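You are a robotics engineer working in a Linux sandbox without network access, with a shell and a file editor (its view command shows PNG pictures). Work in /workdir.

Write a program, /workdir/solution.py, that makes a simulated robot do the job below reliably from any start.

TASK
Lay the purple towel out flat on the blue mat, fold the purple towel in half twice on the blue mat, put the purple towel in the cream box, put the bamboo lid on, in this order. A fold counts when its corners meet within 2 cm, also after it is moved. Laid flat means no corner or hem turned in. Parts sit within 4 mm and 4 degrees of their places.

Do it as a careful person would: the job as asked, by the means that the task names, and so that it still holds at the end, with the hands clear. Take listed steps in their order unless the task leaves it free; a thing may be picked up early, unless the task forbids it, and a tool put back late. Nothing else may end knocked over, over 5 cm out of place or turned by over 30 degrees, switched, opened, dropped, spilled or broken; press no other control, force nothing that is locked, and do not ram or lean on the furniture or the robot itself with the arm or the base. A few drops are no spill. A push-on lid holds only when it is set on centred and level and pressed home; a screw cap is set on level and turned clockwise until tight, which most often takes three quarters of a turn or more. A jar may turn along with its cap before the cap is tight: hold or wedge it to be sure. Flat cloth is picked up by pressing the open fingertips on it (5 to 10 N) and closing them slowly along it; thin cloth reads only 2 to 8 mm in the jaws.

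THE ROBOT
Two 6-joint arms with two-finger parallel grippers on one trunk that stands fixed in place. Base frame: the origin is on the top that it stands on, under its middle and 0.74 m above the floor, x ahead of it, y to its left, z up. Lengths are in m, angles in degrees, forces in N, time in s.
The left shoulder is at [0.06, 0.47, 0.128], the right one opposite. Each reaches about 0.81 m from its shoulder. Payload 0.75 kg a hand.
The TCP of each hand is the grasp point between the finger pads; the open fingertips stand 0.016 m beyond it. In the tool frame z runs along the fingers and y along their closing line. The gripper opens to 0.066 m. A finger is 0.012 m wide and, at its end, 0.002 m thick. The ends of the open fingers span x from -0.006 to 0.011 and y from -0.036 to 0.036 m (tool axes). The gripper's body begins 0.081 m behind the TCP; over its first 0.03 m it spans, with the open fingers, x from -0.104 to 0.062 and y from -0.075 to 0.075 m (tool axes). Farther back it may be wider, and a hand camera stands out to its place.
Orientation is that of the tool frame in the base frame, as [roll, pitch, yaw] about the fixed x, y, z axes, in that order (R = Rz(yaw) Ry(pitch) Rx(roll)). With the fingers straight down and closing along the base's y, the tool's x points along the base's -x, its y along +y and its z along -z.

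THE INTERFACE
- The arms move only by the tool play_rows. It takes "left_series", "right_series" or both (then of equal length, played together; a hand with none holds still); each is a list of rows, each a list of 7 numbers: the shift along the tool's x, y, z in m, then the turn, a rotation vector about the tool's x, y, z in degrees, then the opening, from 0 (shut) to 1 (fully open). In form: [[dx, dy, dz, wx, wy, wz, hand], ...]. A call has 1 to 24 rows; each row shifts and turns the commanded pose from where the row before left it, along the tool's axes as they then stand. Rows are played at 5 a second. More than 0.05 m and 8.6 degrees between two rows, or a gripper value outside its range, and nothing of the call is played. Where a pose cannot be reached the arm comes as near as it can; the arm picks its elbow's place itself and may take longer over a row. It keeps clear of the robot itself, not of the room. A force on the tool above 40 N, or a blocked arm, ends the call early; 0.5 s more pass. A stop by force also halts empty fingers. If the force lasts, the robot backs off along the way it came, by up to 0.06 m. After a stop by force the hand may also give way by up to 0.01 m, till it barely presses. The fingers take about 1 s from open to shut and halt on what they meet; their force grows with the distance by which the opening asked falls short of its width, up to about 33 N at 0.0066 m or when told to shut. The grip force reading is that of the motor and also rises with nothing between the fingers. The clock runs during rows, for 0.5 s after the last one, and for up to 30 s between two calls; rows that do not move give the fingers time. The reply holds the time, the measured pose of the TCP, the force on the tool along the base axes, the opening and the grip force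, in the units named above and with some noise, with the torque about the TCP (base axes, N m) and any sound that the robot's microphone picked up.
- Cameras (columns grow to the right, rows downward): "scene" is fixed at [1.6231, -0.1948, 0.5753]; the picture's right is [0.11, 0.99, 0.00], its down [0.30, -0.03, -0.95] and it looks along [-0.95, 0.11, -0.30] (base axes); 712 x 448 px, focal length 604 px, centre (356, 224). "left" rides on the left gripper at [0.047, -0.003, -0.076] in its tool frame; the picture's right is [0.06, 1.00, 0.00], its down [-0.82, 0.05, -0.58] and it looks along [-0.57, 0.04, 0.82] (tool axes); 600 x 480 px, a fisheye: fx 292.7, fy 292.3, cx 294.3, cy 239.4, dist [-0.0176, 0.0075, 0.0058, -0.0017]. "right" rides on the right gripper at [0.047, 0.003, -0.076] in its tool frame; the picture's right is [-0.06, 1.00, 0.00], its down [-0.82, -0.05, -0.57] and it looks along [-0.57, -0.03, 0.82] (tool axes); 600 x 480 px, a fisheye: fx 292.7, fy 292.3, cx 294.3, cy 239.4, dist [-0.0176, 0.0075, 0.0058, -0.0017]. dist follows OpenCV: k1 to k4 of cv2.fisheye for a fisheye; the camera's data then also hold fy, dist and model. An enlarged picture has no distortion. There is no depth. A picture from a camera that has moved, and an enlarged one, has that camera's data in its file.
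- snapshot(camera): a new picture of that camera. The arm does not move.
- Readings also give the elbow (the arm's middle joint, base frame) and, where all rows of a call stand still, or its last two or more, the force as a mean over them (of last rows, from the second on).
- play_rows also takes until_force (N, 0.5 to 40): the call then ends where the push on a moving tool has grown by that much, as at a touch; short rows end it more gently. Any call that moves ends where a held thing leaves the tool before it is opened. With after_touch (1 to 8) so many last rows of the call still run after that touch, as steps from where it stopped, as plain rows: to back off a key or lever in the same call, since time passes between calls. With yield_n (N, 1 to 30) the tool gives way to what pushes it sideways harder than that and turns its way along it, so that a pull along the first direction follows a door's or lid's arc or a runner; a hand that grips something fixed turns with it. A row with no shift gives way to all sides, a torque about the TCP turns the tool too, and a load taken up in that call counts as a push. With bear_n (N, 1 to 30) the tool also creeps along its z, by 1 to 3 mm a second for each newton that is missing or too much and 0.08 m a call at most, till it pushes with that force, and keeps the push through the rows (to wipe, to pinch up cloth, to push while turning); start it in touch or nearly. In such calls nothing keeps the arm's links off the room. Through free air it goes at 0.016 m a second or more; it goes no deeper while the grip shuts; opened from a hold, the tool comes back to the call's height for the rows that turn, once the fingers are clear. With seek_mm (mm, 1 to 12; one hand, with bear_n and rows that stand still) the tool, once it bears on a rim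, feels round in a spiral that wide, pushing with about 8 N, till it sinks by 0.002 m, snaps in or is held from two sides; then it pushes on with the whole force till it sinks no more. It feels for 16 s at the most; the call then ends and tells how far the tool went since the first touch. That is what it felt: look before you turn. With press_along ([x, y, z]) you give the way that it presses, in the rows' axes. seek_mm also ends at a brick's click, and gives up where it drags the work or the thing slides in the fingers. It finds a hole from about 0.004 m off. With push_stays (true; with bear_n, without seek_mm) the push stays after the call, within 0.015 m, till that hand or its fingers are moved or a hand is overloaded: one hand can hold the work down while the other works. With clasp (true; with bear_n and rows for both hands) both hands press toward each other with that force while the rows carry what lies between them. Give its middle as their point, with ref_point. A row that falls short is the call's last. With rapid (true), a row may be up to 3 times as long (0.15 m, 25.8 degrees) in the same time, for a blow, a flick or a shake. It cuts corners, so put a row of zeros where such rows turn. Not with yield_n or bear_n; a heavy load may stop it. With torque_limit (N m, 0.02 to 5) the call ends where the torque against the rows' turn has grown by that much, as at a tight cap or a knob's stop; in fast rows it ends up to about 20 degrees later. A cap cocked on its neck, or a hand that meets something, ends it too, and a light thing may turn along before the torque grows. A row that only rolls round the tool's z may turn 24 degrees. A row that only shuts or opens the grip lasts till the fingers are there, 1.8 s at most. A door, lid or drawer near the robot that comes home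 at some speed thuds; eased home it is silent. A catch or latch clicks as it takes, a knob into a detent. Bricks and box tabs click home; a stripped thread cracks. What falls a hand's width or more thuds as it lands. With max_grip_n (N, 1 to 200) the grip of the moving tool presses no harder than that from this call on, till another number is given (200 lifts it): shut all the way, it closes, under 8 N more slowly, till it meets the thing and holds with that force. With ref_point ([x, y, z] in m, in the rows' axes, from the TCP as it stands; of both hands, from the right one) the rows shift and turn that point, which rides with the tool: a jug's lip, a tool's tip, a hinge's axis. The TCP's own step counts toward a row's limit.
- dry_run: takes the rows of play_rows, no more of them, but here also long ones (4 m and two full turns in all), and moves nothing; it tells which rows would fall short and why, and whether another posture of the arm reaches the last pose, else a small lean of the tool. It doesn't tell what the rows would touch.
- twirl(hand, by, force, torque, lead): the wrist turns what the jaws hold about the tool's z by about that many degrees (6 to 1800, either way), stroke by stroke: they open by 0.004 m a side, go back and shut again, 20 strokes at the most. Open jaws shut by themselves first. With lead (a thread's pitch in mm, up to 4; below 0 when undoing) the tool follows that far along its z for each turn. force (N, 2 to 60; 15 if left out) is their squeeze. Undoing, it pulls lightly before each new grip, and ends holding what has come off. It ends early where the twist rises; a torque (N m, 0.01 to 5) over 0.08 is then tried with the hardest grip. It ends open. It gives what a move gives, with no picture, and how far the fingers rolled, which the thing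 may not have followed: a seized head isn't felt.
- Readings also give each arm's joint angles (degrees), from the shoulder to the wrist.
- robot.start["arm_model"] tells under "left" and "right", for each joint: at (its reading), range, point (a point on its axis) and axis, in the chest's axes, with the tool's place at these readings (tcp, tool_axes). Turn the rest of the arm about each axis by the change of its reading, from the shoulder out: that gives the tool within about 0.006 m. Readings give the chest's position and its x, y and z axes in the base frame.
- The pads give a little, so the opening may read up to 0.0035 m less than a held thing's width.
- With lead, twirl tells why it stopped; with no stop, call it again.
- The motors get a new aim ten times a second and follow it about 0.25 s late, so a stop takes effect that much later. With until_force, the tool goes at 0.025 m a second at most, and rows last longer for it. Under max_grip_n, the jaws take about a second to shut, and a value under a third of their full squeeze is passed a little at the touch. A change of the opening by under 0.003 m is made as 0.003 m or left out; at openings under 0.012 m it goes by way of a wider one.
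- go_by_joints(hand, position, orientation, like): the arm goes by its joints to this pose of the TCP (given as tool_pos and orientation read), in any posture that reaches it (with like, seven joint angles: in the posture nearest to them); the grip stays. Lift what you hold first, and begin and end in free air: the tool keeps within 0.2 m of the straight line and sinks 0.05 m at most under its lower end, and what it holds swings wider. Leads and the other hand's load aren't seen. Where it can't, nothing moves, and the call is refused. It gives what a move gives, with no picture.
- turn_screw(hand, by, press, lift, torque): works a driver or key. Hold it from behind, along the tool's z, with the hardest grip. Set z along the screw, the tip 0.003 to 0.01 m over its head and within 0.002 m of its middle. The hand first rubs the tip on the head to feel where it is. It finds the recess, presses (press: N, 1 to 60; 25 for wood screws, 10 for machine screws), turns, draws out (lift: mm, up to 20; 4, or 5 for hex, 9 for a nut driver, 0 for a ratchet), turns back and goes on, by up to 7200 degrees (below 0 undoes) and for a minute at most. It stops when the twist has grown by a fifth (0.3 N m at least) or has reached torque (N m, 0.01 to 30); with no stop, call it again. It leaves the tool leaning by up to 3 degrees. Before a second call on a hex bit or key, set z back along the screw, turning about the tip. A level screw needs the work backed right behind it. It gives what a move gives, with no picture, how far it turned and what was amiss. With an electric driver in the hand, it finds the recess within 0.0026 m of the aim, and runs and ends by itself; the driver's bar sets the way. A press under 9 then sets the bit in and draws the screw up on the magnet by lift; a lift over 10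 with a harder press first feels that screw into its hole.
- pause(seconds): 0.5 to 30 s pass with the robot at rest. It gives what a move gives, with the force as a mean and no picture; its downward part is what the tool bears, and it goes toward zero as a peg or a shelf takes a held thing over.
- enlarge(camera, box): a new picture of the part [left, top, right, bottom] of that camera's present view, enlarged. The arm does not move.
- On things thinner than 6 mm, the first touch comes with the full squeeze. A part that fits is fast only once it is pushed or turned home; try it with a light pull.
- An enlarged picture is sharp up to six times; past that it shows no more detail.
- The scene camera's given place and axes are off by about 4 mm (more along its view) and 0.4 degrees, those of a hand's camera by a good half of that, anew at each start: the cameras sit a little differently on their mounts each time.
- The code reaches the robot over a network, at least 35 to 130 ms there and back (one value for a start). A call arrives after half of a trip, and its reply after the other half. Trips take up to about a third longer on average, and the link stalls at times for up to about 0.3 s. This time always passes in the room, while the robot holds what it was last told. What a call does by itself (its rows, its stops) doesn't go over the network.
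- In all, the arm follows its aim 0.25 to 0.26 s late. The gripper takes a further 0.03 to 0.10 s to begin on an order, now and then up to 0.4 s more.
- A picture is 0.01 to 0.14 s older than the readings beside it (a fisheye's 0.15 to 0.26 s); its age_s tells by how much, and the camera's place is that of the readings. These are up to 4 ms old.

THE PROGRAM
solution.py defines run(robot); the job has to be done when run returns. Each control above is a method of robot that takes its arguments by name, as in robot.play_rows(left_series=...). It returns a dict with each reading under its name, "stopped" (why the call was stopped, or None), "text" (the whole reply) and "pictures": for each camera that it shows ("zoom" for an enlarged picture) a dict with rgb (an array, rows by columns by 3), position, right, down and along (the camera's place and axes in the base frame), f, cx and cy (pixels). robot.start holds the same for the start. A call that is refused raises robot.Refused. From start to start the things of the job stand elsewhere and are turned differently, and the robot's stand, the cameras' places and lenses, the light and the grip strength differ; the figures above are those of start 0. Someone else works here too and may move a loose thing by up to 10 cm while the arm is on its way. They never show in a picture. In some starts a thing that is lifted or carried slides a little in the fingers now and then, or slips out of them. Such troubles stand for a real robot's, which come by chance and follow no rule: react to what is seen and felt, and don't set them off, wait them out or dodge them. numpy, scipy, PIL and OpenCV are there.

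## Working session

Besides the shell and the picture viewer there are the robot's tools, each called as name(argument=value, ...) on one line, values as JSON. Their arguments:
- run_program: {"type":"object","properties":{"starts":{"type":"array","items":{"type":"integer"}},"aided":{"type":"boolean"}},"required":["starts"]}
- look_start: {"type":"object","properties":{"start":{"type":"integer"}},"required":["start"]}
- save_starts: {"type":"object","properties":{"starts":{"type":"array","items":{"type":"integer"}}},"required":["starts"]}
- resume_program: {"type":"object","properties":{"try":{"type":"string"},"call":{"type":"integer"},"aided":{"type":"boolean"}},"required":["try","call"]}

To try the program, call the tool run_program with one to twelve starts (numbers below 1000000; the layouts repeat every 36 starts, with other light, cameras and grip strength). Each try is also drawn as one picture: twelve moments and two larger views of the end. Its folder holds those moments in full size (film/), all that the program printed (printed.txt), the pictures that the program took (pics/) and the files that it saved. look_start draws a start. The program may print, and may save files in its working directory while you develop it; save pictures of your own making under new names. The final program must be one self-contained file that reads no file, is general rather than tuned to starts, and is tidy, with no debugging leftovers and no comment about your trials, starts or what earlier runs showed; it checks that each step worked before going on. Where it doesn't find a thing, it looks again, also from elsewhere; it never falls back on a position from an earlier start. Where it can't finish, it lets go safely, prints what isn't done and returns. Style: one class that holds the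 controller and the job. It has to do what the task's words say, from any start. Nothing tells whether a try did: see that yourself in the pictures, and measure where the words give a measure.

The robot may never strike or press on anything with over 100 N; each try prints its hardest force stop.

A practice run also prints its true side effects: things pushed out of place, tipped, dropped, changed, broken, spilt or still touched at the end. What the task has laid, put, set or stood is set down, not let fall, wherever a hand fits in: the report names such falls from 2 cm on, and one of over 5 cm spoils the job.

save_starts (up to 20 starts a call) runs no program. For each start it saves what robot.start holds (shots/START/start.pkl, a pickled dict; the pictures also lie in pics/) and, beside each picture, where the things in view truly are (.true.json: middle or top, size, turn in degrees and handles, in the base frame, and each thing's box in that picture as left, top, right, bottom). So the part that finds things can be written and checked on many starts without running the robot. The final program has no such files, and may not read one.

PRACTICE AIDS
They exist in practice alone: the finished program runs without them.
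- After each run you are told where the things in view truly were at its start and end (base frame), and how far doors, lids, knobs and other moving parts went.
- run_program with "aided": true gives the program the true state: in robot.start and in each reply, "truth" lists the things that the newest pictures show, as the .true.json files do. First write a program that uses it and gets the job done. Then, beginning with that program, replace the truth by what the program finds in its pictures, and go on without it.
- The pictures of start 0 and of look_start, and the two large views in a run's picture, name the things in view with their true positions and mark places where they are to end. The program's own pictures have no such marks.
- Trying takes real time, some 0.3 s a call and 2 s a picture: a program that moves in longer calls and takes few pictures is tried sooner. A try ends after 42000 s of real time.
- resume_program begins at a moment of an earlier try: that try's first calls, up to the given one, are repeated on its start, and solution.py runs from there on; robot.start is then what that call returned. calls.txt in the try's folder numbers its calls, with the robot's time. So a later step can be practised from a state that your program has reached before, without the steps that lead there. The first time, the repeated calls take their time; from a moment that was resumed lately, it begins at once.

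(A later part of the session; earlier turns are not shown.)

```bash
cd /workdir; sed -n 1,420p dev/job.py
```

```text
class TowelJob:
    """Spreads the towel, folds it twice, puts it in the box and closes the box."""

    def __init__(self, robot):
        self.robot = robot
        self.reading = robot.start
        self.offsets = {hand: np.zeros(9) for hand in HANDS}
        self.doubt = {hand: np.diag(OFFSET_SPREAD**2) for hand in HANDS}
        self.mat_doubt = np.diag([0.025, 0.025, 0, 0, 0, 0])**2
        self.mounts = {hand: [] for hand in HANDS}
        self.cast = {}
        self.grip = {hand: 1.0 for hand in HANDS}
        self.holding = set()
        self.mat = self.box = self.box_seen = self.lid = self.load_at = None
        self.knob_offset = 0.0
        self.just_moved = False
        self.tried_tips = []
        self.doubled = self.layered = False
        self.laid_ways = []
        self.overreach = [0.0, 0.0]
        self.undone = ["lay the towel flat", "fold it once", "fold it twice", "put it in the box", "put the lid on"]

    def run(self):
        steps = list(self.undone)
        try:
            self.find_mat()
            self.pack_towel(steps)
            self.close_box()
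            self.undone = []
        except (Setback, self.robot.Refused) as problem:
            print(f"Stopped: {problem}.")
        self.recover()
        print("Not done: " + ", ".join(self.undone) + "." if self.undone else "The job is done.")

    # ------------------------------------------------------------ moving

    def pose(self, hand):
        """The hand's pose: its reading, corrected by the joints' offsets."""
        tcp, axes = read_pose(self.reading, hand)
        error = error_model(hand, tcp, axes) @ self.offsets[hand]
        axes = rotation(error[3:]) @ axes
        return pose_of(hand, tcp + error[:3] + TCP_TO_TIP * axes[:, 2], axes)

    def aim(self, hand, pose):
        axes = axes_of(pose)
        tcp = pose[:3] - TCP_TO_TIP * axes[:, 2]
        error = np.zeros(6)
        for _ in range(2):
            error = error_model(hand, tcp - error[:3], rotation(-error[3:]) @ axes) @ self.offsets[hand]
        return with_sag(hand, *eased(hand, tcp - error[:3], rotation(-error[3:]) @ axes))

    def play(self, paths, **options):
        """One call through poses that have the grip as a seventh number."""
        series, longest = {}, LONGEST_ROW * (3 if options.get("rapid") else 1)
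        for hand, path in paths.items():
            tcp, axes = with_sag(hand, *read_pose(self.reading, hand))
            rows = series[hand + "_series"] = []
            for pose in path:
                next_tcp, next_axes = self.aim(hand, pose)
                row = np.array([(next_tcp - tcp) @ axes, Rotation.from_matrix(axes.T @ next_axes).as_rotvec(degrees=True)])
                row *= (longest / np.maximum(np.linalg.norm(row, axis=1), longest))[:, None]
                rows.append([*row.ravel().tolist(), float(np.clip(pose[6], 0, 1))])
                tcp, axes = tcp + axes @ row[0], axes @ rotation(np.radians(row[1]))
            self.grip[hand] = rows[-1][6]
        self.reading, self.just_moved = self.robot.play_rows(**series, **options), True
        if "right" in self.holding:
            self.load_at = self.pose("right")
        stopped = self.reading["stopped"]
        if stopped and "left the tool" not in stopped:
            raise Setback(stopped)
        lost = {hand for hand in self.holding if self.reading[hand + "_opening"] < 0.0012}
        if lost:
            self.holding -= lost
            raise Setback("the load slipped out of the fingers")

    def plan(self, ways, grip, step):
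        last = {hand: np.append(self.pose(hand), self.grip[hand] if grip is None else grip) for hand in ways}
        paths = {hand: [] for hand in ways}
        for goals in zip(*ways.values()):
            goals = {hand: np.append(goal[:6], last[hand][6]) for hand, goal in zip(ways, goals)}
            changes = [goals[hand] - last[hand] for hand in ways]
            count = 1 + int(max(max(np.linalg.norm(change[:3]) / step,
                                    (abs(change[3]) + np.linalg.norm(change[4:6])) / 8) for change in changes))
            for hand in ways:
                paths[hand] += list(np.linspace(last[hand], goals[hand], count + 1)[1:])
            last = goals
        return {hand: np.array(path) for hand, path in paths.items()}

    def move(self, ways, grip=None, step=0.04):
        """Lead each hand through its list of poses; the hands pass their waypoints together."""
        failures = 0
        while len(next(iter(ways.values()))):
            paths = self.plan(ways, grip, step)
            self.play({hand: path[:24] for hand, path in paths.items()})
            gaps = np.max([np.linalg.norm((path[:24, :6] - self.pose(hand)) * np.repeat([1, 0.002], 3), axis=1)
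                           for hand, path in paths.items()], axis=0)
            arrived = gaps[-1] < 0.03 and not self.reading["stopped"]
            failures += not arrived
            if failures > 3:
                raise Setback("a hand does not get to its place")
            done = len(gaps) if arrived else min(gaps.argmin() + 1, len(gaps) - 1)
            ways = {hand: path[done:] for hand, path in paths.items()}

    def settle(self, goals, within=0.0025):
        """Go to the poses, and again while the joints' friction leaves a hand short of its own."""
        for _ in range(3):
            self.move({hand: [goal] for hand, goal in goals.items()})
            if all(np.linalg.norm((self.pose(hand) - goal)[:3]) < within for hand, goal in goals.items()):
                break

    def travel(self, goals, grip=1.0):
        """Take empty hands to their poses, above all that stands on the table; an idle hand goes aside."""
        ways = {}
        for hand in HANDS:
            if hand in goals or hand not in self.holding:
                now, goal = self.pose(hand), goals[hand] if hand in goals else posture(hand, *PARKING[hand])
                ends = [pose if pose[2] > CLEAR_HEIGHT else posture(hand, pose[:2], CLEAR_HEIGHT, pose[3]) for pose in (now, goal)]
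                if hand in goals or np.linalg.norm((now - goal)[:3]) > 0.03:
                    ways[hand] = [*ends, goal]
        for hand, other in (HANDS, HANDS[::-1]):
            if len(ways) == 2 and np.linalg.norm((self.pose(hand) - ways[other][-1])[:2]) < 0.22:
                self.move({hand: ways.pop(hand)}, grip)
        if ways:
            self.move(ways, grip)

    def release(self, hands, grip, retreat=(0.0, 0.0, 0.05)):
        self.holding -= set(hands)
        self.play({hand: [[*self.pose(hand), grip]] for hand in hands})
        self.move({hand: [self.pose(hand) + [*retreat, 0, 0, 0]] for hand in hands})

    def recover(self):
        """Set down what the hands still hold, open them and take them out of the way."""
        for step in (self.bend_elbows, self.set_down, lambda: self.travel({})):
            try:
                step()
            except (Setback, self.robot.Refused) as problem:
                print(f"While clearing the hands: {problem}.")
                self.holding.clear()

    def bend_elbows(self):
        """An arm that is nearly straight stalls on its own friction in straight moves, but not by its joints."""
        for hand in HANDS:
            if self.reading[hand + "_joint angles"][3] < 20:
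                tcp = read_pose(self.reading, hand)[0]
                goal = tcp + 0.07 * unit(SHOULDER[hand] - tcp) + [0, 0, 0.05]
                self.reading = self.robot.go_by_joints(hand=hand, position=goal.tolist(), orientation=self.reading[hand + "_orientation"])

    def set_down(self):
        if self.holding and self.lid is not None:
            self.put_lid_back()
        elif self.holding:
            ways = {}
            for hand in self.holding:
                now = self.pose(hand)
                y = np.clip(now[1], *self.mat[1] + ([0.16, 0.25] if hand == "left" else [-0.11, -0.08]))
                x = self.mat[0] + (0.07 if now[0] < self.mat[0] else -0.1)
                ways[hand] = [posture(hand, (now[0], y), max(now[2], 0.08), now[3]), posture(hand, (x, y), 0.03, now[3])]
            self.move(ways)
            self.release(list(ways), 0.7)

    # ------------------------------------------------------------ looking

    def picture(self, camera):
        """Pictures lag behind the readings, so the arms come to rest first."""
        if self.just_moved:
            self.reading, self.just_moved = self.robot.pause(seconds=0.5), False
        picture = self.robot.snapshot(camera=camera)["pictures"][camera]
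        if camera not in self.cast:
            self.cast[camera] = colour_cast(make_view(picture))
        return make_view(picture, self.cast[camera])

    def look(self, hand, by_mat=True):
        """A picture of the hand's camera. The mat's lines in it tell the camera's place and the joints' offsets."""
        view = self.picture(hand)
        tcp, axes = read_pose(self.reading, hand)
        if self.reading[hand + "_opening"] > 0.0655 and tcp[2] > 0.2:
            shift = mount_shift(view, tcp, axes)
            if shift is not None:
                self.mounts[hand].append(shift)
        if self.mounts[hand]:
            view.at = view.at + axes @ np.median(self.mounts[hand], axis=0)
        model, doubt = error_model(hand, tcp, axes), self.doubt[hand]
        error, variance = model @ self.offsets[hand], model @ doubt @ model.T + np.diag(PLAY_SPREAD**2) + self.mat_doubt
        fit = fit_to_mat(view, tcp, error, variance, self.mat) if by_mat else None
        view.exact = fit is not None
        if view.exact:
            gain = doubt @ model.T @ np.linalg.inv(variance)
            self.offsets[hand] = self.offsets[hand] + gain @ (fit[0] - error)
            self.doubt[hand] = doubt - gain @ (variance - fit[1]) @ gain.T
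            mat_error = self.mat_doubt @ np.linalg.solve(variance, fit[0] - error)
            self.mat[:2] -= mat_error[:2]
            error, self.mat_doubt = fit[0] - mat_error, np.zeros((6, 6))
        return move_view(view, tcp, error)

    def find_mat(self):
        """Find the mat with the scene camera, and tie both hands' readings to it."""
        for _ in range(3):
            view = self.picture("scene")
            plan = from_above(view, mat_mask(view).astype(np.float32) - table_mask(view), 0.0, 2)
            self.mat, score = match_rectangle(plan, MAT_HALF, (0.2, 0.4, -0.4), WORKTOP, 0.0)
            if score > 0.35:
                break
            self.travel({})
        else:
            raise Setback("the mat is not in sight")
        loose = list(HANDS)
        for offset, height in (((-0.08, 0.0), 0.29), ((-0.02, 0.02), 0.24), ((-0.12, -0.02), 0.2)):
            sides = {"left": (0, 0.16), "right": (0, -0.19)}
            self.travel({hand: posture(hand, self.mat[:2] + offset + sides[hand], height, 0) for hand in HANDS})
            for hand in list(loose):
                if self.look(hand).exact:
                    loose.remove(hand)
            if not loose:
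                return
        raise Setback("a hand's camera does not make out the mat")

    def towel_spots(self):
        """Places to look for the towel: where the scene camera shows it, then all along the table."""
        view = self.picture("scene")
        mask = morph(from_above(view, towel_mask(view, 0.3), 0.01) > 0.5, cv2.MORPH_CLOSE, 9) & WORKTOP
        count, labels, stats, _ = cv2.connectedComponentsWithStats(mask.astype(np.uint8))
        spots = [self.mat[:2] + [0, side] for side in (0.0, 0.3, -0.3)]
        if count > 1 and stats[1:, 4].max() * CELL**2 > 0.004:
            spots.insert(0, PLAN[labels == 1 + stats[1:, 4].argmax()].mean(0))
        return spots

    def hand_for(self, spot):
        return "left" if spot[1] > self.mat[1] - MAT_HALF[1] + 0.05 else "right"

    def survey(self, height):
        """The towel's outline and creases, seen from as many places as it takes."""
        for spot in self.towel_spots():
            aims, views = {self.hand_for(spot): spot - [0.04, 0]}, []
            if abs(spot[1] - self.mat[1]) < 0.15:
                aims = {"left": spot + [-0.06, 0.13], "right": spot + [-0.06, -0.13]}
            while len(views) < 5:
                self.travel({hand: posture(hand, np.maximum(aim, [0.2, -1]), 0, 0, standoff=0.32) for hand, aim in aims.items()})
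                views += [self.look(hand) for hand in aims]
                towel = outline_of(views, height)
                if towel is None or towel.unseen.sum() < 8:
                    break
                unseen = towel.points[towel.unseen]
                missing = unseen[cKDTree([view.at[:2] for view in views]).query(unseen)[0].argmax()]
                aims = {self.hand_for(missing): missing}
            if towel is not None:
                towel.creases = max((creases_of(view, height) for view in views), key=len)
                return towel
        raise Setback("the towel is not in sight")

    def find_case(self, places, height, weights, refine, where, by_mat):
        """The pose of the box or the lid, seen from straight above it by the right hand."""
        for place in places:
            for _ in range(3):
                spot = place[:2] - 0.02 * heading(place[2])
                self.travel({"right": posture("right", spot, 0.255 + height, place[2])})
                view = self.look("right", by_mat)
                plan = from_above(view, np.where(in_sight(view), warmth(view) - 0.1, 0), height, 2)
                found, score = match_rectangle(np.where(where[::2, ::2], plan, -0.14), CASE_HALF, weights, where & WORKTOP, place[2])
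                if score < 0.05:
                    break
                if np.linalg.norm(found[:2] - place[:2]) > 0.035:
                    found[2] = place[2] + np.clip(found[2] - place[2], -25, 25)
                elif abs(found[2] - place[2]) < 12:
                    pose, hits = refine(view, np.array([*found[:2], height, found[2], 0, 0]))
                    if np.sort(hits)[1] > 0.5:
                        return pose, view
                place = found
        raise Setback("the box or the lid is not in sight")

    def places(self, known, sides):
        """Where to look for a thing (x, y, yaw): where it was last seen, then at these distances from the mat."""
        return ([] if known is None else [known[[0, 1, 3]]]) + [np.array([0.33, self.mat[1] + side, 0]) for side in sides]

    def find_box(self):
        self.box, view = self.find_case(self.places(self.box, (-0.36, -0.52, -0.2)), RIM_HEIGHT, (-0.6, 1.6, -1), fit_box,
                                        PLAN[..., 1] < self.mat[1] + MAT_HALF[1], True)
        self.box_seen = self.picture("scene")
        return view

    def lid_on_box(self):
        return self.lid is not None and depth_in(self.box, self.load_at[:2]) > -0.02

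    def find_lid(self):
        if self.lid_on_box():
            places, height, where = self.places(self.load_at, (-0.36,)), RIM_HEIGHT + PLATE, depth_in(self.box, PLAN) > -0.15
        else:
            places, height, where = self.places(self.lid, (-0.58, -0.42, -0.2)), PLUG + PLATE, depth_in(self.box, PLAN) < 0
        return self.find_case(places, height, (0.6, 0.4, -1), fit_lid, where, False)[0]

    def box_moved(self):
        """Whether the box's foot, as the scene camera sees it, has changed since the box was found."""
        before, now = self.box_seen, self.picture("scene")
        toward = (PLAN - self.box[:2]) @ unit(now.at[:2] - self.box[:2])
        band = (np.abs(depth_in(self.box, PLAN)) < 0.035) & (toward > 0.02)
        if self.lid is not None:
            band &= depth_in(self.lid, PLAN) < -0.04
        for view in (before, now):
            band &= from_above(view, in_sight(view) & ~morph(towel_mask(view, 0.2), cv2.MORPH_DILATE, 7)) > 0.99
        was, stands = (from_above(view, np.clip(warmth(view), 0, 0.15))[band] for view in (before, now))
        return band.any() and np.mean(np.abs(stands - was) > 0.08) > 0.08

    # ------------------------------------------------------------ the towel

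    def pack_towel(self, steps):
        """Look at the towel, take the step that its state calls for, and so on until it lies in the box."""
        folds = -1
        for _ in range(50):
            try:
                if self.box is None or self.box_moved():
                    self.find_box()
                    self.make_room()
                towel = self.survey(LAYER * 2**min(folds + 1, 2))
                folds = self.progress(towel, folds)
                self.undone = steps[folds + 1:]
                (self.spread, self.fold_across, self.fold_along, self.put_in_box)[folds + 1](towel)
                if folds == 2:
                    self.undone = steps[-1:]
                    return
            except Setback as problem:
                print(f"Trying again: {problem}.")
                self.recover()
        raise Setback("the towel does not come to lie as it should")

    def progress(self, towel, folds):
        """The number of good folds that the towel now has, at most one more than before; -1 unless it is flat."""
        quad, _ = quad_of(towel)
        overhang = (np.abs(quad - self.mat[:2]) - MAT_HALF).max()
        if folds >= 1 and has_size(towel, FOLDED_TWICE, 0.016):
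            return 2 if self.corners_meet(towel, {"right": 0}, 2) else -1
        if folds >= 0 and has_size(towel, FOLDED_ONCE, 0.012) and overhang < 0.06:
            return 1 if self.corners_meet(towel, {"left": 1, "right": 0}, 1) else -1
        square = abs(bearing(quad[1] - quad[0]) - 90) < 8
        return 0 if lies_flat(towel) and overhang < 0.004 and square and quad[:, 0].min() > 0.17 else -1

    def corners_meet(self, towel, indices, folds, most=MOST_GAP):
        """Look at the layers from just outside the quad's loose corners (an index for each hand).

        A top layer that falls short shows its edge; one that reaches too far makes the folded towel longer."""
        quad, top = quad_of(towel)[0], LAYER * 2**folds
        sides = {hand: np.array(sorted(quad[[index - 1, index - 3]] - quad[index], key=np.linalg.norm))
                 for hand, index in indices.items()}
        self.travel({hand: posture(hand, quad[index] + [0.032, -0.015] @ unit(sides[hand]), 0.095 + top, bearing(sides[hand][0]))
                     for hand, index in indices.items()})
        for hand, index in indices.items():
            gap = corner_gap(self.look(hand), quad[index], unit(sides[hand]), top)
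            uneven = 2 * (np.linalg.norm(sides[hand][folds - 1]) - EVEN_FOLDS[folds - 1])
            if max(np.linalg.norm(gap), uneven) > most:
                self.overreach[folds - 1] += np.clip(gap[folds - 1] - uneven, -0.0025, 0.0025)
                return False
        return True

    def found_again(self, hand, towel, spot, height):
        """A spot by the towel's outline, as the hand's camera now shows it from close by."""
        near = outline_of([self.look(hand)], height)
        shift = near and shift_between(towel, near, spot)
        if shift is None:
            raise Setback("the towel is not where it was")
        return spot + shift

    def pinch(self, towel, spots, grip, layers=1, tilt=0.0):
        """Press the open fingertips on the cloth and close them. Spots: a hand's place and yaw."""
        def pose(hand, height):
            spot, yaw = spots[hand]
            return swung(hand, posture(hand, spot, height, level_yaw(hand, spot, yaw), True), across(heading(yaw)) * tilt)

        hands, top = list(spots), LAYER * layers
        self.travel({hand: pose(hand, 0.05 + top) for hand in hands}, grip)
        spots = {hand: (self.found_again(hand, towel, spot, top), yaw) for hand, (spot, yaw) in spots.items()}
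        self.settle({hand: pose(hand, 0.012 + top) for hand in hands}, 0.003)
        self.move({hand: [pose(hand, 0.003 + 0.5 * top)] for hand in hands})
        rows = [grip] * (2 + 2 * layers) + [0]
        self.play({hand: [[*self.pose(hand), row] for row in rows] for hand in hands}, bear_n=4 + layers)
        self.holding |= set(hands)
        self.move({hand: [pose(hand, 0.04 + top)] for hand in hands}, grip=0)

    def pinch_edge(self, towel, left, right, way):
        """Take a long edge by its two ends; way is 1 for the far edge and -1 for the near one."""
        along = unit(right - left)
        inward = -way * across(along)
        self.pinch(towel, {"left": (left + EDGE_INSET * along + EDGE_BITE * inward, bearing(along)),
                           "right": (right - EDGE_INSET * along + EDGE_BITE * inward, bearing(-along))}, EDGE_GRIP)

    def pair(self, way, y, gap, yaws=(-90, 90)):
        """Poses for both hands, a gap apart, along a list of (x, height)."""
        return {hand: [posture(hand, (x, y + side * gap / 2), height, yaw, height < 0.015) for x, height in way]
                for hand, side, yaw in zip(HANDS, (1, -1), yaws)}

    def towel_place(self):
        """Where the flat towel is to lie: the x of its near edge and the y of its middle."""
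        right = max(-0.07, left_wall(self.box)[:, 1].max() + BOX_GAP, self.mat[1] - MAT_HALF[1] + 0.025)
        return np.clip(0.2, self.mat[0] - 0.168, self.mat[0] - 0.14), min(right + TOWEL_LENGTH / 2, self.mat[1] + LEEWAY)

    def make_room(self):
        """Nudge the box aside if it stands where the flat towel has to lie."""
        wall = left_wall(self.box)
        excess = np.clip(wall[:, 1] + BOX_GAP - (self.towel_place()[1] - TOWEL_LENGTH / 2), 0, 0.04)
        if excess.max() > 0.01:
            spot, out = np.average(wall, axis=0, weights=excess + 0.4 * excess.sum()), across(heading(self.box[3]))
            start, end = (posture("right", spot + away * out, 0.035, self.box[3])
                          for away in (0.02, -(excess.mean() + excess.max()) / 2))
            self.travel({"right": start}, 0)
            self.move({"right": [end, start]}, step=0.008)
            self.travel({}, 0)
            self.find_box()

    def spread(self, towel):
        """Lay the towel down by its diagonal, which opens a long edge; then lay it out by its long edges in turn."""
        doubled, self.doubled = self.doubled, False
        edges = {-1: upper_edge(towel)} if doubled else {}
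        if towel.area > OPEN_AREA and len(self.laid_ways) < 5:
            first = -self.laid_ways[-1] if self.laid_ways else 1
            edges = {way: outer_edge(towel, way) for way in (first, -first)}
        way = next((way for way, edge in edges.items() if edge), None)
        if self.hand_for(towel.points.mean(0)) == "right" or self.layered and towel.area < OPEN_AREA:
            self.shake_out(towel)
        elif way:
            self.laid_ways.append(way)
            self.lay_out(towel, *edges[way], way)
```

```bash
cd /workdir; sed -n 420,730p dev/job.py
```

```text
            self.lay_out(towel, *edges[way], way)
        else:
            self.laid_ways = []
            yaw = self.hang_by_tip(towel)
            self.take_tail()
            self.lay_by_diagonal(yaw)
            self.doubled = True

    def lay_out(self, towel, left, right, way):
        """Hang the towel by a long edge and draw it down on the mat, outward (way 1) or inward (-1)."""
        self.pinch_edge(towel, left, right, way)
        near, y = self.towel_place()
        gap = min(np.linalg.norm(right - left) + 0.007, TOWEL_LENGTH) - 2 * EDGE_INSET
        end = near + TOWEL_WIDTH / 2 + way * (TOWEL_WIDTH / 2 - HELD_HEM)
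        start = np.clip(end - way * 0.35, 0.13, 0.55)
        self.move(self.pair([((left[0] + right[0] + 2 * start) / 4, 0.23), (start, 0.32)], y, gap))
        curve = ((0.265, 0.24), (0.18, 0.19), (0.088, 0.115), (0.02, 0.04), (0.0, 0.012))
        self.move(self.pair([(end - way * rest, height) for rest, height in curve], y, gap))
        self.release(HANDS, 0.5, (0, 0, 0.08))

    def shake_out(self, towel):
        """Lift the towel by its top layer, so that any folds fall open, and trail it down on the mat."""
        middle, yaw = towel.points.mean(0), 0.0
        hand, boxed = "left" if middle[1] > 0.2 else "right", depth_in(self.box, middle) > -0.05
        spots = np.linspace(towel.points[(towel.points @ [1 if boxed else -1, -1]).argmax()], middle, 12)
        spot = spots[np.minimum(depths_in_towel(towel, spots), 0.045).argmax()]
        if boxed:
            yaw, room = self.box[3], CASE_HALF - [0.06, 0.06]
            spot = self.box[:2] + turn(yaw)[:2, :2] @ np.clip((spot - self.box[:2]) @ turn(yaw)[:2, :2], -room, room)
        self.layered = False
        self.travel({hand: posture(hand, spot, 0.075, yaw)}, EDGE_GRIP)
        self.play({hand: [[*self.pose(hand), row] for row in [EDGE_GRIP] * 23 + [0]]}, bear_n=5)
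        self.holding.add(hand)
        y = self.mat[1] + (0.05 if hand == "left" else -0.06)
        trail = ((0.3, 0.49), (0.44, 0.42), (0.42, 0.3), (0.3, 0.15), (0.19, 0.04))
        self.move({hand: [posture(hand, spot, 0.42, yaw), *(posture(hand, (x, y), height, yaw) for x, height in trail)]}, grip=0)
        self.release([hand], EDGE_GRIP)

    def hang_by_tip(self, towel):
        """Lift the towel by its sharpest tip, and trail its lowest corner out on the mat; gives the hand's yaw.

        That corner flares toward the side of the fingers where the cloth lay, so this side has to trail."""
        def merit(corner):
            tried = sum(np.linalg.norm(corner.at - tip) < 0.12 for tip in self.tried_tips[-2:])
            stretch = max(np.linalg.norm(corner.at - SHOULDER["left"][:2]) - 0.55, 0)
            return corner.sharpness - 0.3 * corner.inward[0] - tried - 5 * stretch

        tips = [corner for corner in corners_of(towel) if np.linalg.norm(corner.at - SHOULDER["left"][:2]) > 0.17]
        far = SimpleNamespace(at=towel.points[towel.points[:, 0].argmax()], inward=np.array([-1.0, 0.0]))
        tip = max(tips, key=merit, default=far)
        self.tried_tips.append(tip.at)
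        yaw = wrap(bearing(tip.inward), 180)
        self.pinch(towel, {"left": (tip.at + 0.022 * tip.inward, yaw)}, 1.0)
        hold = -90 if heading(yaw) @ tip.inward > 0 else 85
        lifted = (self.pose("left")[:2] + [0.3, 0.3]) / 2
        self.move({"left": [posture("left", lifted, 0.3, (yaw + hold) / 2),
                            *(posture("left", (0.27, y), 0.49, hold) for y in (0.22, 0.13, 0.04))]})
        length = hanging_length(self.picture("scene"), self.pose("left")[:3])
        if length < 0.36:
            self.move({"left": [posture("left", (0.29, y), height, hold) for y, height in ((0.1, 0.4), (0.16, 0.3), (0.42, 0.04))]})
            self.release(["left"], 0.7)
            self.layered = True
            raise Setback("the towel did not hang by a corner")
        trail = ((0.07, -0.02), (0.13, 0.005), (0.2, 0.04), (0.28, 0.11), (0.34, 0.18))
        self.move({"left": [posture("left", (0.27, y), length - drop, hold) for y, drop in trail]})
        return hold

    def take_tail(self):
        """With the right hand, take the corner that lies opposite the held one."""
        for attempt in range(3):
            self.travel({"right": posture("right", (0.25, -0.01), 0.17, 80)})
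            tail = outline_of([self.look("right")], LAYER)
            if tail is None or tail.points[:, 1].min() > 0.21:
                raise Setback("the towel's free corner has not trailed out")
            tip = tail.points[tail.points[:, 1].argmin()]
            inward = unit(self.pose("left")[:2] - tip)
            try:
                self.pinch(tail, {"right": (tip + (0.025 + 0.005 * attempt) * inward, bearing(inward))}, 1.0)
                return
            except Setback:
                if "left" not in self.holding or attempt == 2:
                    raise

    def lay_by_diagonal(self, yaw):
        """Lay the doubled towel down with a brisk start, so that both hanging corners trail."""
        y, yaws = self.towel_place()[1] + 0.035, (yaw, 90)
        self.move(self.pair([(0.28, 0.27)], y, 0.36, yaws))
        self.move(self.pair([(0.18, 0.3), (0.14, 0.275)], y, 0.405, yaws))
        sweep = ((0.22, 0.235), (0.28, 0.18), (0.32, 0.13), (0.35, 0.09), (0.375, 0.06), (0.4, 0.04), (0.42, 0.025), (0.435, 0.02))
        self.play({hand: [[*pose, 0] for pose in way] for hand, way in self.pair(sweep, y, 0.405, yaws).items()}, rapid=True)
        self.release(HANDS, 0.6, (0, 0, 0.07))

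    def fold_across(self, towel):
        """Fold the far edge onto the near one, with a hand at either corner.

        The upper layer is set a little to the right, since the next fold pushes its left end out."""
        def arc(stages):
            return {hand: [swung(hand, posture(hand, starts[hand] + share * (goals[hand] - starts[hand]), height, yaws[hand]), lean * outward)
                           for share, height, lean in stages] for hand in HANDS}

        near_right, near_left, far_left, far_right = quad_of(towel)[0]
        self.layered, self.laid_ways = True, []
        self.pinch_edge(towel, far_left, far_right, 1)
        starts = {hand: self.pose(hand)[:2] for hand in HANDS}
        along = unit(near_right - near_left)
        outward = across(along)
        yaws = {"left": bearing(along), "right": bearing(-along)}
        corners = {"left": near_left + 0.018 * outward, "right": near_right + 0.018 * outward}
        offsets = {hand: (HELD_HEM - 0.007 - self.overreach[0]) * outward + (FOLD_SHIFT + side * (EDGE_INSET - 0.001)) * along
                   for hand, side in zip(HANDS, (1, -1))}
        goals = {hand: corners[hand] + offsets[hand] for hand in HANDS}
        try:
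            self.move(arc([(0.2, 0.06, 0), (0.6, 0.07, 5)]))
            for hand in HANDS:
                goals[hand] = corner_near(self.look(hand), corners[hand], LAYER) + offsets[hand]
            self.move(arc([(0.8, 0.052, 24)]))
            self.settle({hand: way[0] for hand, way in arc([(1, 0.02, 30)]).items()}, 0.006)
        except Setback:
            back = {hand: way for hand, way in arc([(0.5, 0.09, 0), (-0.08, 0.02, 0)]).items() if hand in self.holding}
            if back:
                self.move(back)
                self.release(list(back), 0.5)
            raise
        self.release(HANDS, 0.4, (*-0.02 * outward, 0.04))

    def fold_along(self, towel):
        """Fold the left end onto the right one, having drawn the towel clear of the box if need be."""
        near_right, near_left, far_left, far_right = quad_of(towel)[0]
        along = unit(near_right + far_right - near_left - far_left)
        outward, yaw = across(along), bearing(across(along))
        start = near_left + FOLD_INSET * unit(far_left - near_left) + EDGE_BITE * along
        room = -depth_in(self.box, near_right + np.outer([0.03, 0.09], outward)).max()
        draw = np.clip(STACK_ROOM - room, 0, 0.08)
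        self.pinch(towel, {"left": (start, yaw)}, EDGE_GRIP, 2, -6)
        corner = near_right - (0.018 + draw) * along
        if draw > 0:
            start = start - draw * along
            self.move({"left": [posture("left", start, 0.04, yaw)]})
        goal = corner + (FOLD_INSET - 0.003) * outward + (self.overreach[1] - 0.029) * along
        self.move({"left": [posture("left", start + share * (goal - start), height, yaw)
                            for share, height in ((0.12, 0.06), (0.3, 0.11), (0.62, 0.12))]})
        goal += corner_near(self.look("left"), corner, 2 * LAYER) - corner
        self.move({"left": [posture("left", goal - back * along, height, yaw)
                            for back, height in ((0.04, 0.1), (0.015, 0.075), (0.004, 0.05))]})
        self.settle({"left": posture("left", goal, 0.036, yaw)})
        self.let_down("left", -along, 0.006, 0)

    def inner_tip(self, hand, opening):
        here = self.pose(hand)
        return here[:3] + opening / 2 * axes_of(here)[:, 1]

    def let_down(self, hand, inward, held, tilt):
        """Open about the inner fingertip, so that the outer one lets the held edge down, and lift off outward."""
        pin, opening = self.inner_tip(hand, held), held + 0.033
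        stages = np.linspace((held, self.pose(hand)[4:] @ inward), (opening, tilt), 11)[1:]
        self.holding.clear()
        self.play({hand: [pinning(pin, inward, *stage) for stage in stages]})
        pin = self.inner_tip(hand, opening)
        self.play({hand: [pinning(pin + [*-out * inward, rise], inward, opening + 0.6 * out, tilt * (1 - 30 * out))
                          for out, rise in ((0.002, 0.004), (0.006, 0.012), (0.012, 0.03), (0.012, 0.06))]})

    def scoop(self, towel, edge, inward):
        """Pin the stack with the right hand's inner finger, and slide the outer one under its edge."""
        def pose(height):
            return pinning(np.array([*edge + 0.054 * inward, height]), inward, FULL_OPENING, SCOOP_TILTS[0])[:6]

        self.travel({"right": pose(0.08)})
        edge = edge + (self.found_again("right", towel, edge, 0.018) - edge) @ inward * inward
        self.settle({"right": pose(0.036)}, 0.003)
        self.move({"right": [pose(4 * LAYER)]})
        self.play({"right": [[*self.pose("right"), 1.0]] * 4}, bear_n=6)
        pin = self.inner_tip("right", FULL_OPENING)
        rows = [pinning(pin, inward, *stage) for stage in zip(np.linspace(FULL_OPENING, STACK_HELD, 13), SCOOP_TILTS)][1:]
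        self.play({"right": [*rows, [*rows[-1][:6], 0]]}, bear_n=6)
        self.holding.add("right")

    def carry_stack(self, origin, inward, stages):
        """Lead the stack's held end through stages: how far inward of the origin, and how high."""
        poses = [posture("right", origin + ahead * inward, height, bearing(inward) - 90) for ahead, height in stages]
        self.move({"right": [swung("right", pose, CARRY_TILT * inward) for pose in poses]}, grip=0)

    def release_stack(self, inward):
        self.let_down("right", inward, STACK_HELD, 13)

    def put_in_box(self, towel):
        """Lift the folded towel by its loose corners, which hang it a little askew, and lay it in the box."""
        near_right, near_left, far_left, far_right = quad_of(towel)[0]
        inward = unit(near_left + far_left - near_right - far_right)
        edge = near_right + STACK_INSET * unit(far_right - near_right)
        home = edge + 0.08 * inward
        self.find_box()
        way, way_back = -heading(self.box[3] - STACK_SKEW), heading(bearing(inward) - STACK_SKEW)
        middle = self.box[:2] - 0.021 * across(heading(self.box[3]))
        self.scoop(towel, edge, inward)
        self.carry_stack(home, inward, [(-0.028, 0.055)])
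        if self.reading["right_opening"] < STACK_LEAST:
            self.carry_stack(home, inward, LAYING[-1:])
            self.release_stack(inward)
            raise Setback("the fingers did not catch all layers")
        self.carry_stack(home, inward, [(-0.01, 0.08), (0.04, 0.16), (0.04, 0.25)])
        for stages in (LAYING[:2], LAYING[2:4]):
            self.carry_stack(middle, way, stages)
            moved = self.box_moved()
            if moved or self.reading["right_opening"] < STACK_LEAST:
                self.carry_stack(middle, way, LAYING[:1])
                self.carry_stack(home, way_back, LAYING)
                self.release_stack(way_back)
                raise Setback("the box was moved" if moved else "a layer slipped out of the fingers")
        self.carry_stack(middle, way, LAYING[4:])
        self.release_stack(way)
        towel = outline_of([self.find_box()], 0.004 + 4 * LAYER)
        if towel is None or depth_in(self.box, towel.points).min() < -0.002:
            raise Setback("the towel does not lie inside the box")
        if not (has_size(towel, FOLDED_TWICE[::-1], 0.02) and self.corners_meet(towel, {"right": 3}, 2, MOST_GAP_IN_BOX)):
            raise Setback("the folds came apart in the box")

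    # ------------------------------------------------------------ the lid

    def close_box(self):
        for attempt in range(6):
            try:
                if self.lid_on_box():
                    self.grip_knob(self.find_lid())
                    self.put_lid_back()
                self.put_lid_on(watch_box=attempt < 3)
                return
            except Setback as problem:
                print(f"Trying again: {problem}.")
                self.recover()
        raise Setback("the lid does not go on")

    def put_lid_on(self, watch_box):
        """Measure the box from close above it, fetch the lid, seat it, and check it from the same place."""
        self.find_box()
        over_box = posture("right", self.box[:2], LID_CARRY, self.box[3])
        self.travel({"right": over_box})
        self.box, hits = fit_box(self.look("right"), self.box, 2.0)
        if np.sort(hits)[1] < 0.3:
            raise Setback("the box is not where it was")
        self.lid = self.grip_knob(self.find_lid())
        self.move({"right": [self.lid + [0, 0, LID_CARRY - self.lid[2], 0, 0, 0], over_box]})
        seated = self.box + [0, 0, PLATE, 0, 0, 0]
        seat = self.held_lid()(seated)
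        if watch_box and self.box_moved():
            raise Setback("the box was moved")
        self.settle({"right": seat + [0, 0, PLUG + 0.007, 0, 0, 0]}, 0.002)
        downhill = np.zeros(2)
        for _ in range(4):
            self.work_in(0.006 * downhill, seat[2])
            self.move({"right": [over_box]}, grip=1.0)
            lid, hits = fit_lid(self.look("right", False), seated)
            off = lid - seated
            if np.sort(hits)[1] < 0.3:
                break
            if off[2] < 0.0025 and np.linalg.norm(off[4:]) < 1.0:
                return
            downhill = -unit(off[4:])
            self.grip_knob(lid)
            seat[2] = seated[2] + KNOB_GRIP
        raise Setback("the lid did not sink into its seat")

    def grip_knob(self, lid):
        """Take the lid by its knob; gives the lid's pose as seen from close by."""
        self.travel({"right": lid + [0, 0, 0.055, 0, 0, 0]})
        lid, hits = fit_lid(self.look("right", False), lid)
        if np.sort(hits)[1] < 0.3:
            raise Setback("the lid is not where it was")
        self.settle({"right": lid + [0, 0, KNOB_GRIP, 0, 0, 0]})
        self.knob_offset = (lid - self.pose("right"))[:2] @ heading(lid[3])
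        self.play({"right": [[*self.pose("right"), 0]]})
        if not 0.015 < self.reading["right_opening"] < 0.034:
            self.release(["right"], 1.0)
            raise Setback("the fingers missed the knob")
        self.holding.add("right")
        return lid

    def held_lid(self):
        """A function that gives the hand's pose for a pose of the lid, as the lid now sits in the fingers."""
        view, hand = self.look("right", False), self.pose("right")
        guess = hand + [*self.knob_offset * heading(hand[3]), -KNOB_GRIP, 0, 0, 0]
        lid, hits = fit_rectangle(view, view.red - view.blue, CASE_HALF, guess,
                                  np.array([0.001, 0.001, 0.005, 3, 4, 4]), (0.025, 0.01, 0.004), 0.02)
        if np.sort(hits)[1] < 0.1:
            raise Setback("the lid cannot be made out in the hand")
        offset, twist = (hand - lid)[:3] @ axes_of(lid), axes_of(lid).T @ axes_of(hand)
        return lambda goal: pose_of("right", goal[:3] + axes_of(goal) @ offset, axes_of(goal) @ twist)

    def work_in(self, shift, height):
        """Circle the lid under a light push until its plug sinks into the box, and let go of it."""
        for radius in (0.008, 0.013):
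            circle = [shift + radius * heading(self.box[3] + angle) for angle in range(0, 421, 30)]
            here = self.pose("right")
            self.play({"right": [[*(here + [*spot, 0, 0, 0, 0]), 0] for spot in [(0, 0)] * 5 + circle + [shift] * 3]}, bear_n=3)
            if -0.01 < self.pose("right")[2] - height < 0.005:
                self.release(["right"], 0.6, (0, 0, 0.035))
                return
        raise Setback("the lid does not find its seat")

    def put_lid_back(self):
        now = self.pose("right")
        above = np.array([*now[:2], LID_CARRY, now[3], 0, 0]), self.lid + [0, 0, LID_CARRY - self.lid[2], 0, 0, 0]
        self.move({"right": [*above, self.lid + [0, 0, 0.03, 0, 0, 0]]})
        self.settle({"right": self.lid + [0, 0, KNOB_GRIP + 0.002, 0, 0, 0]}, 0.004)
        self.release(["right"], 0.6)


def run(robot):
    TowelJob(robot).run()
```

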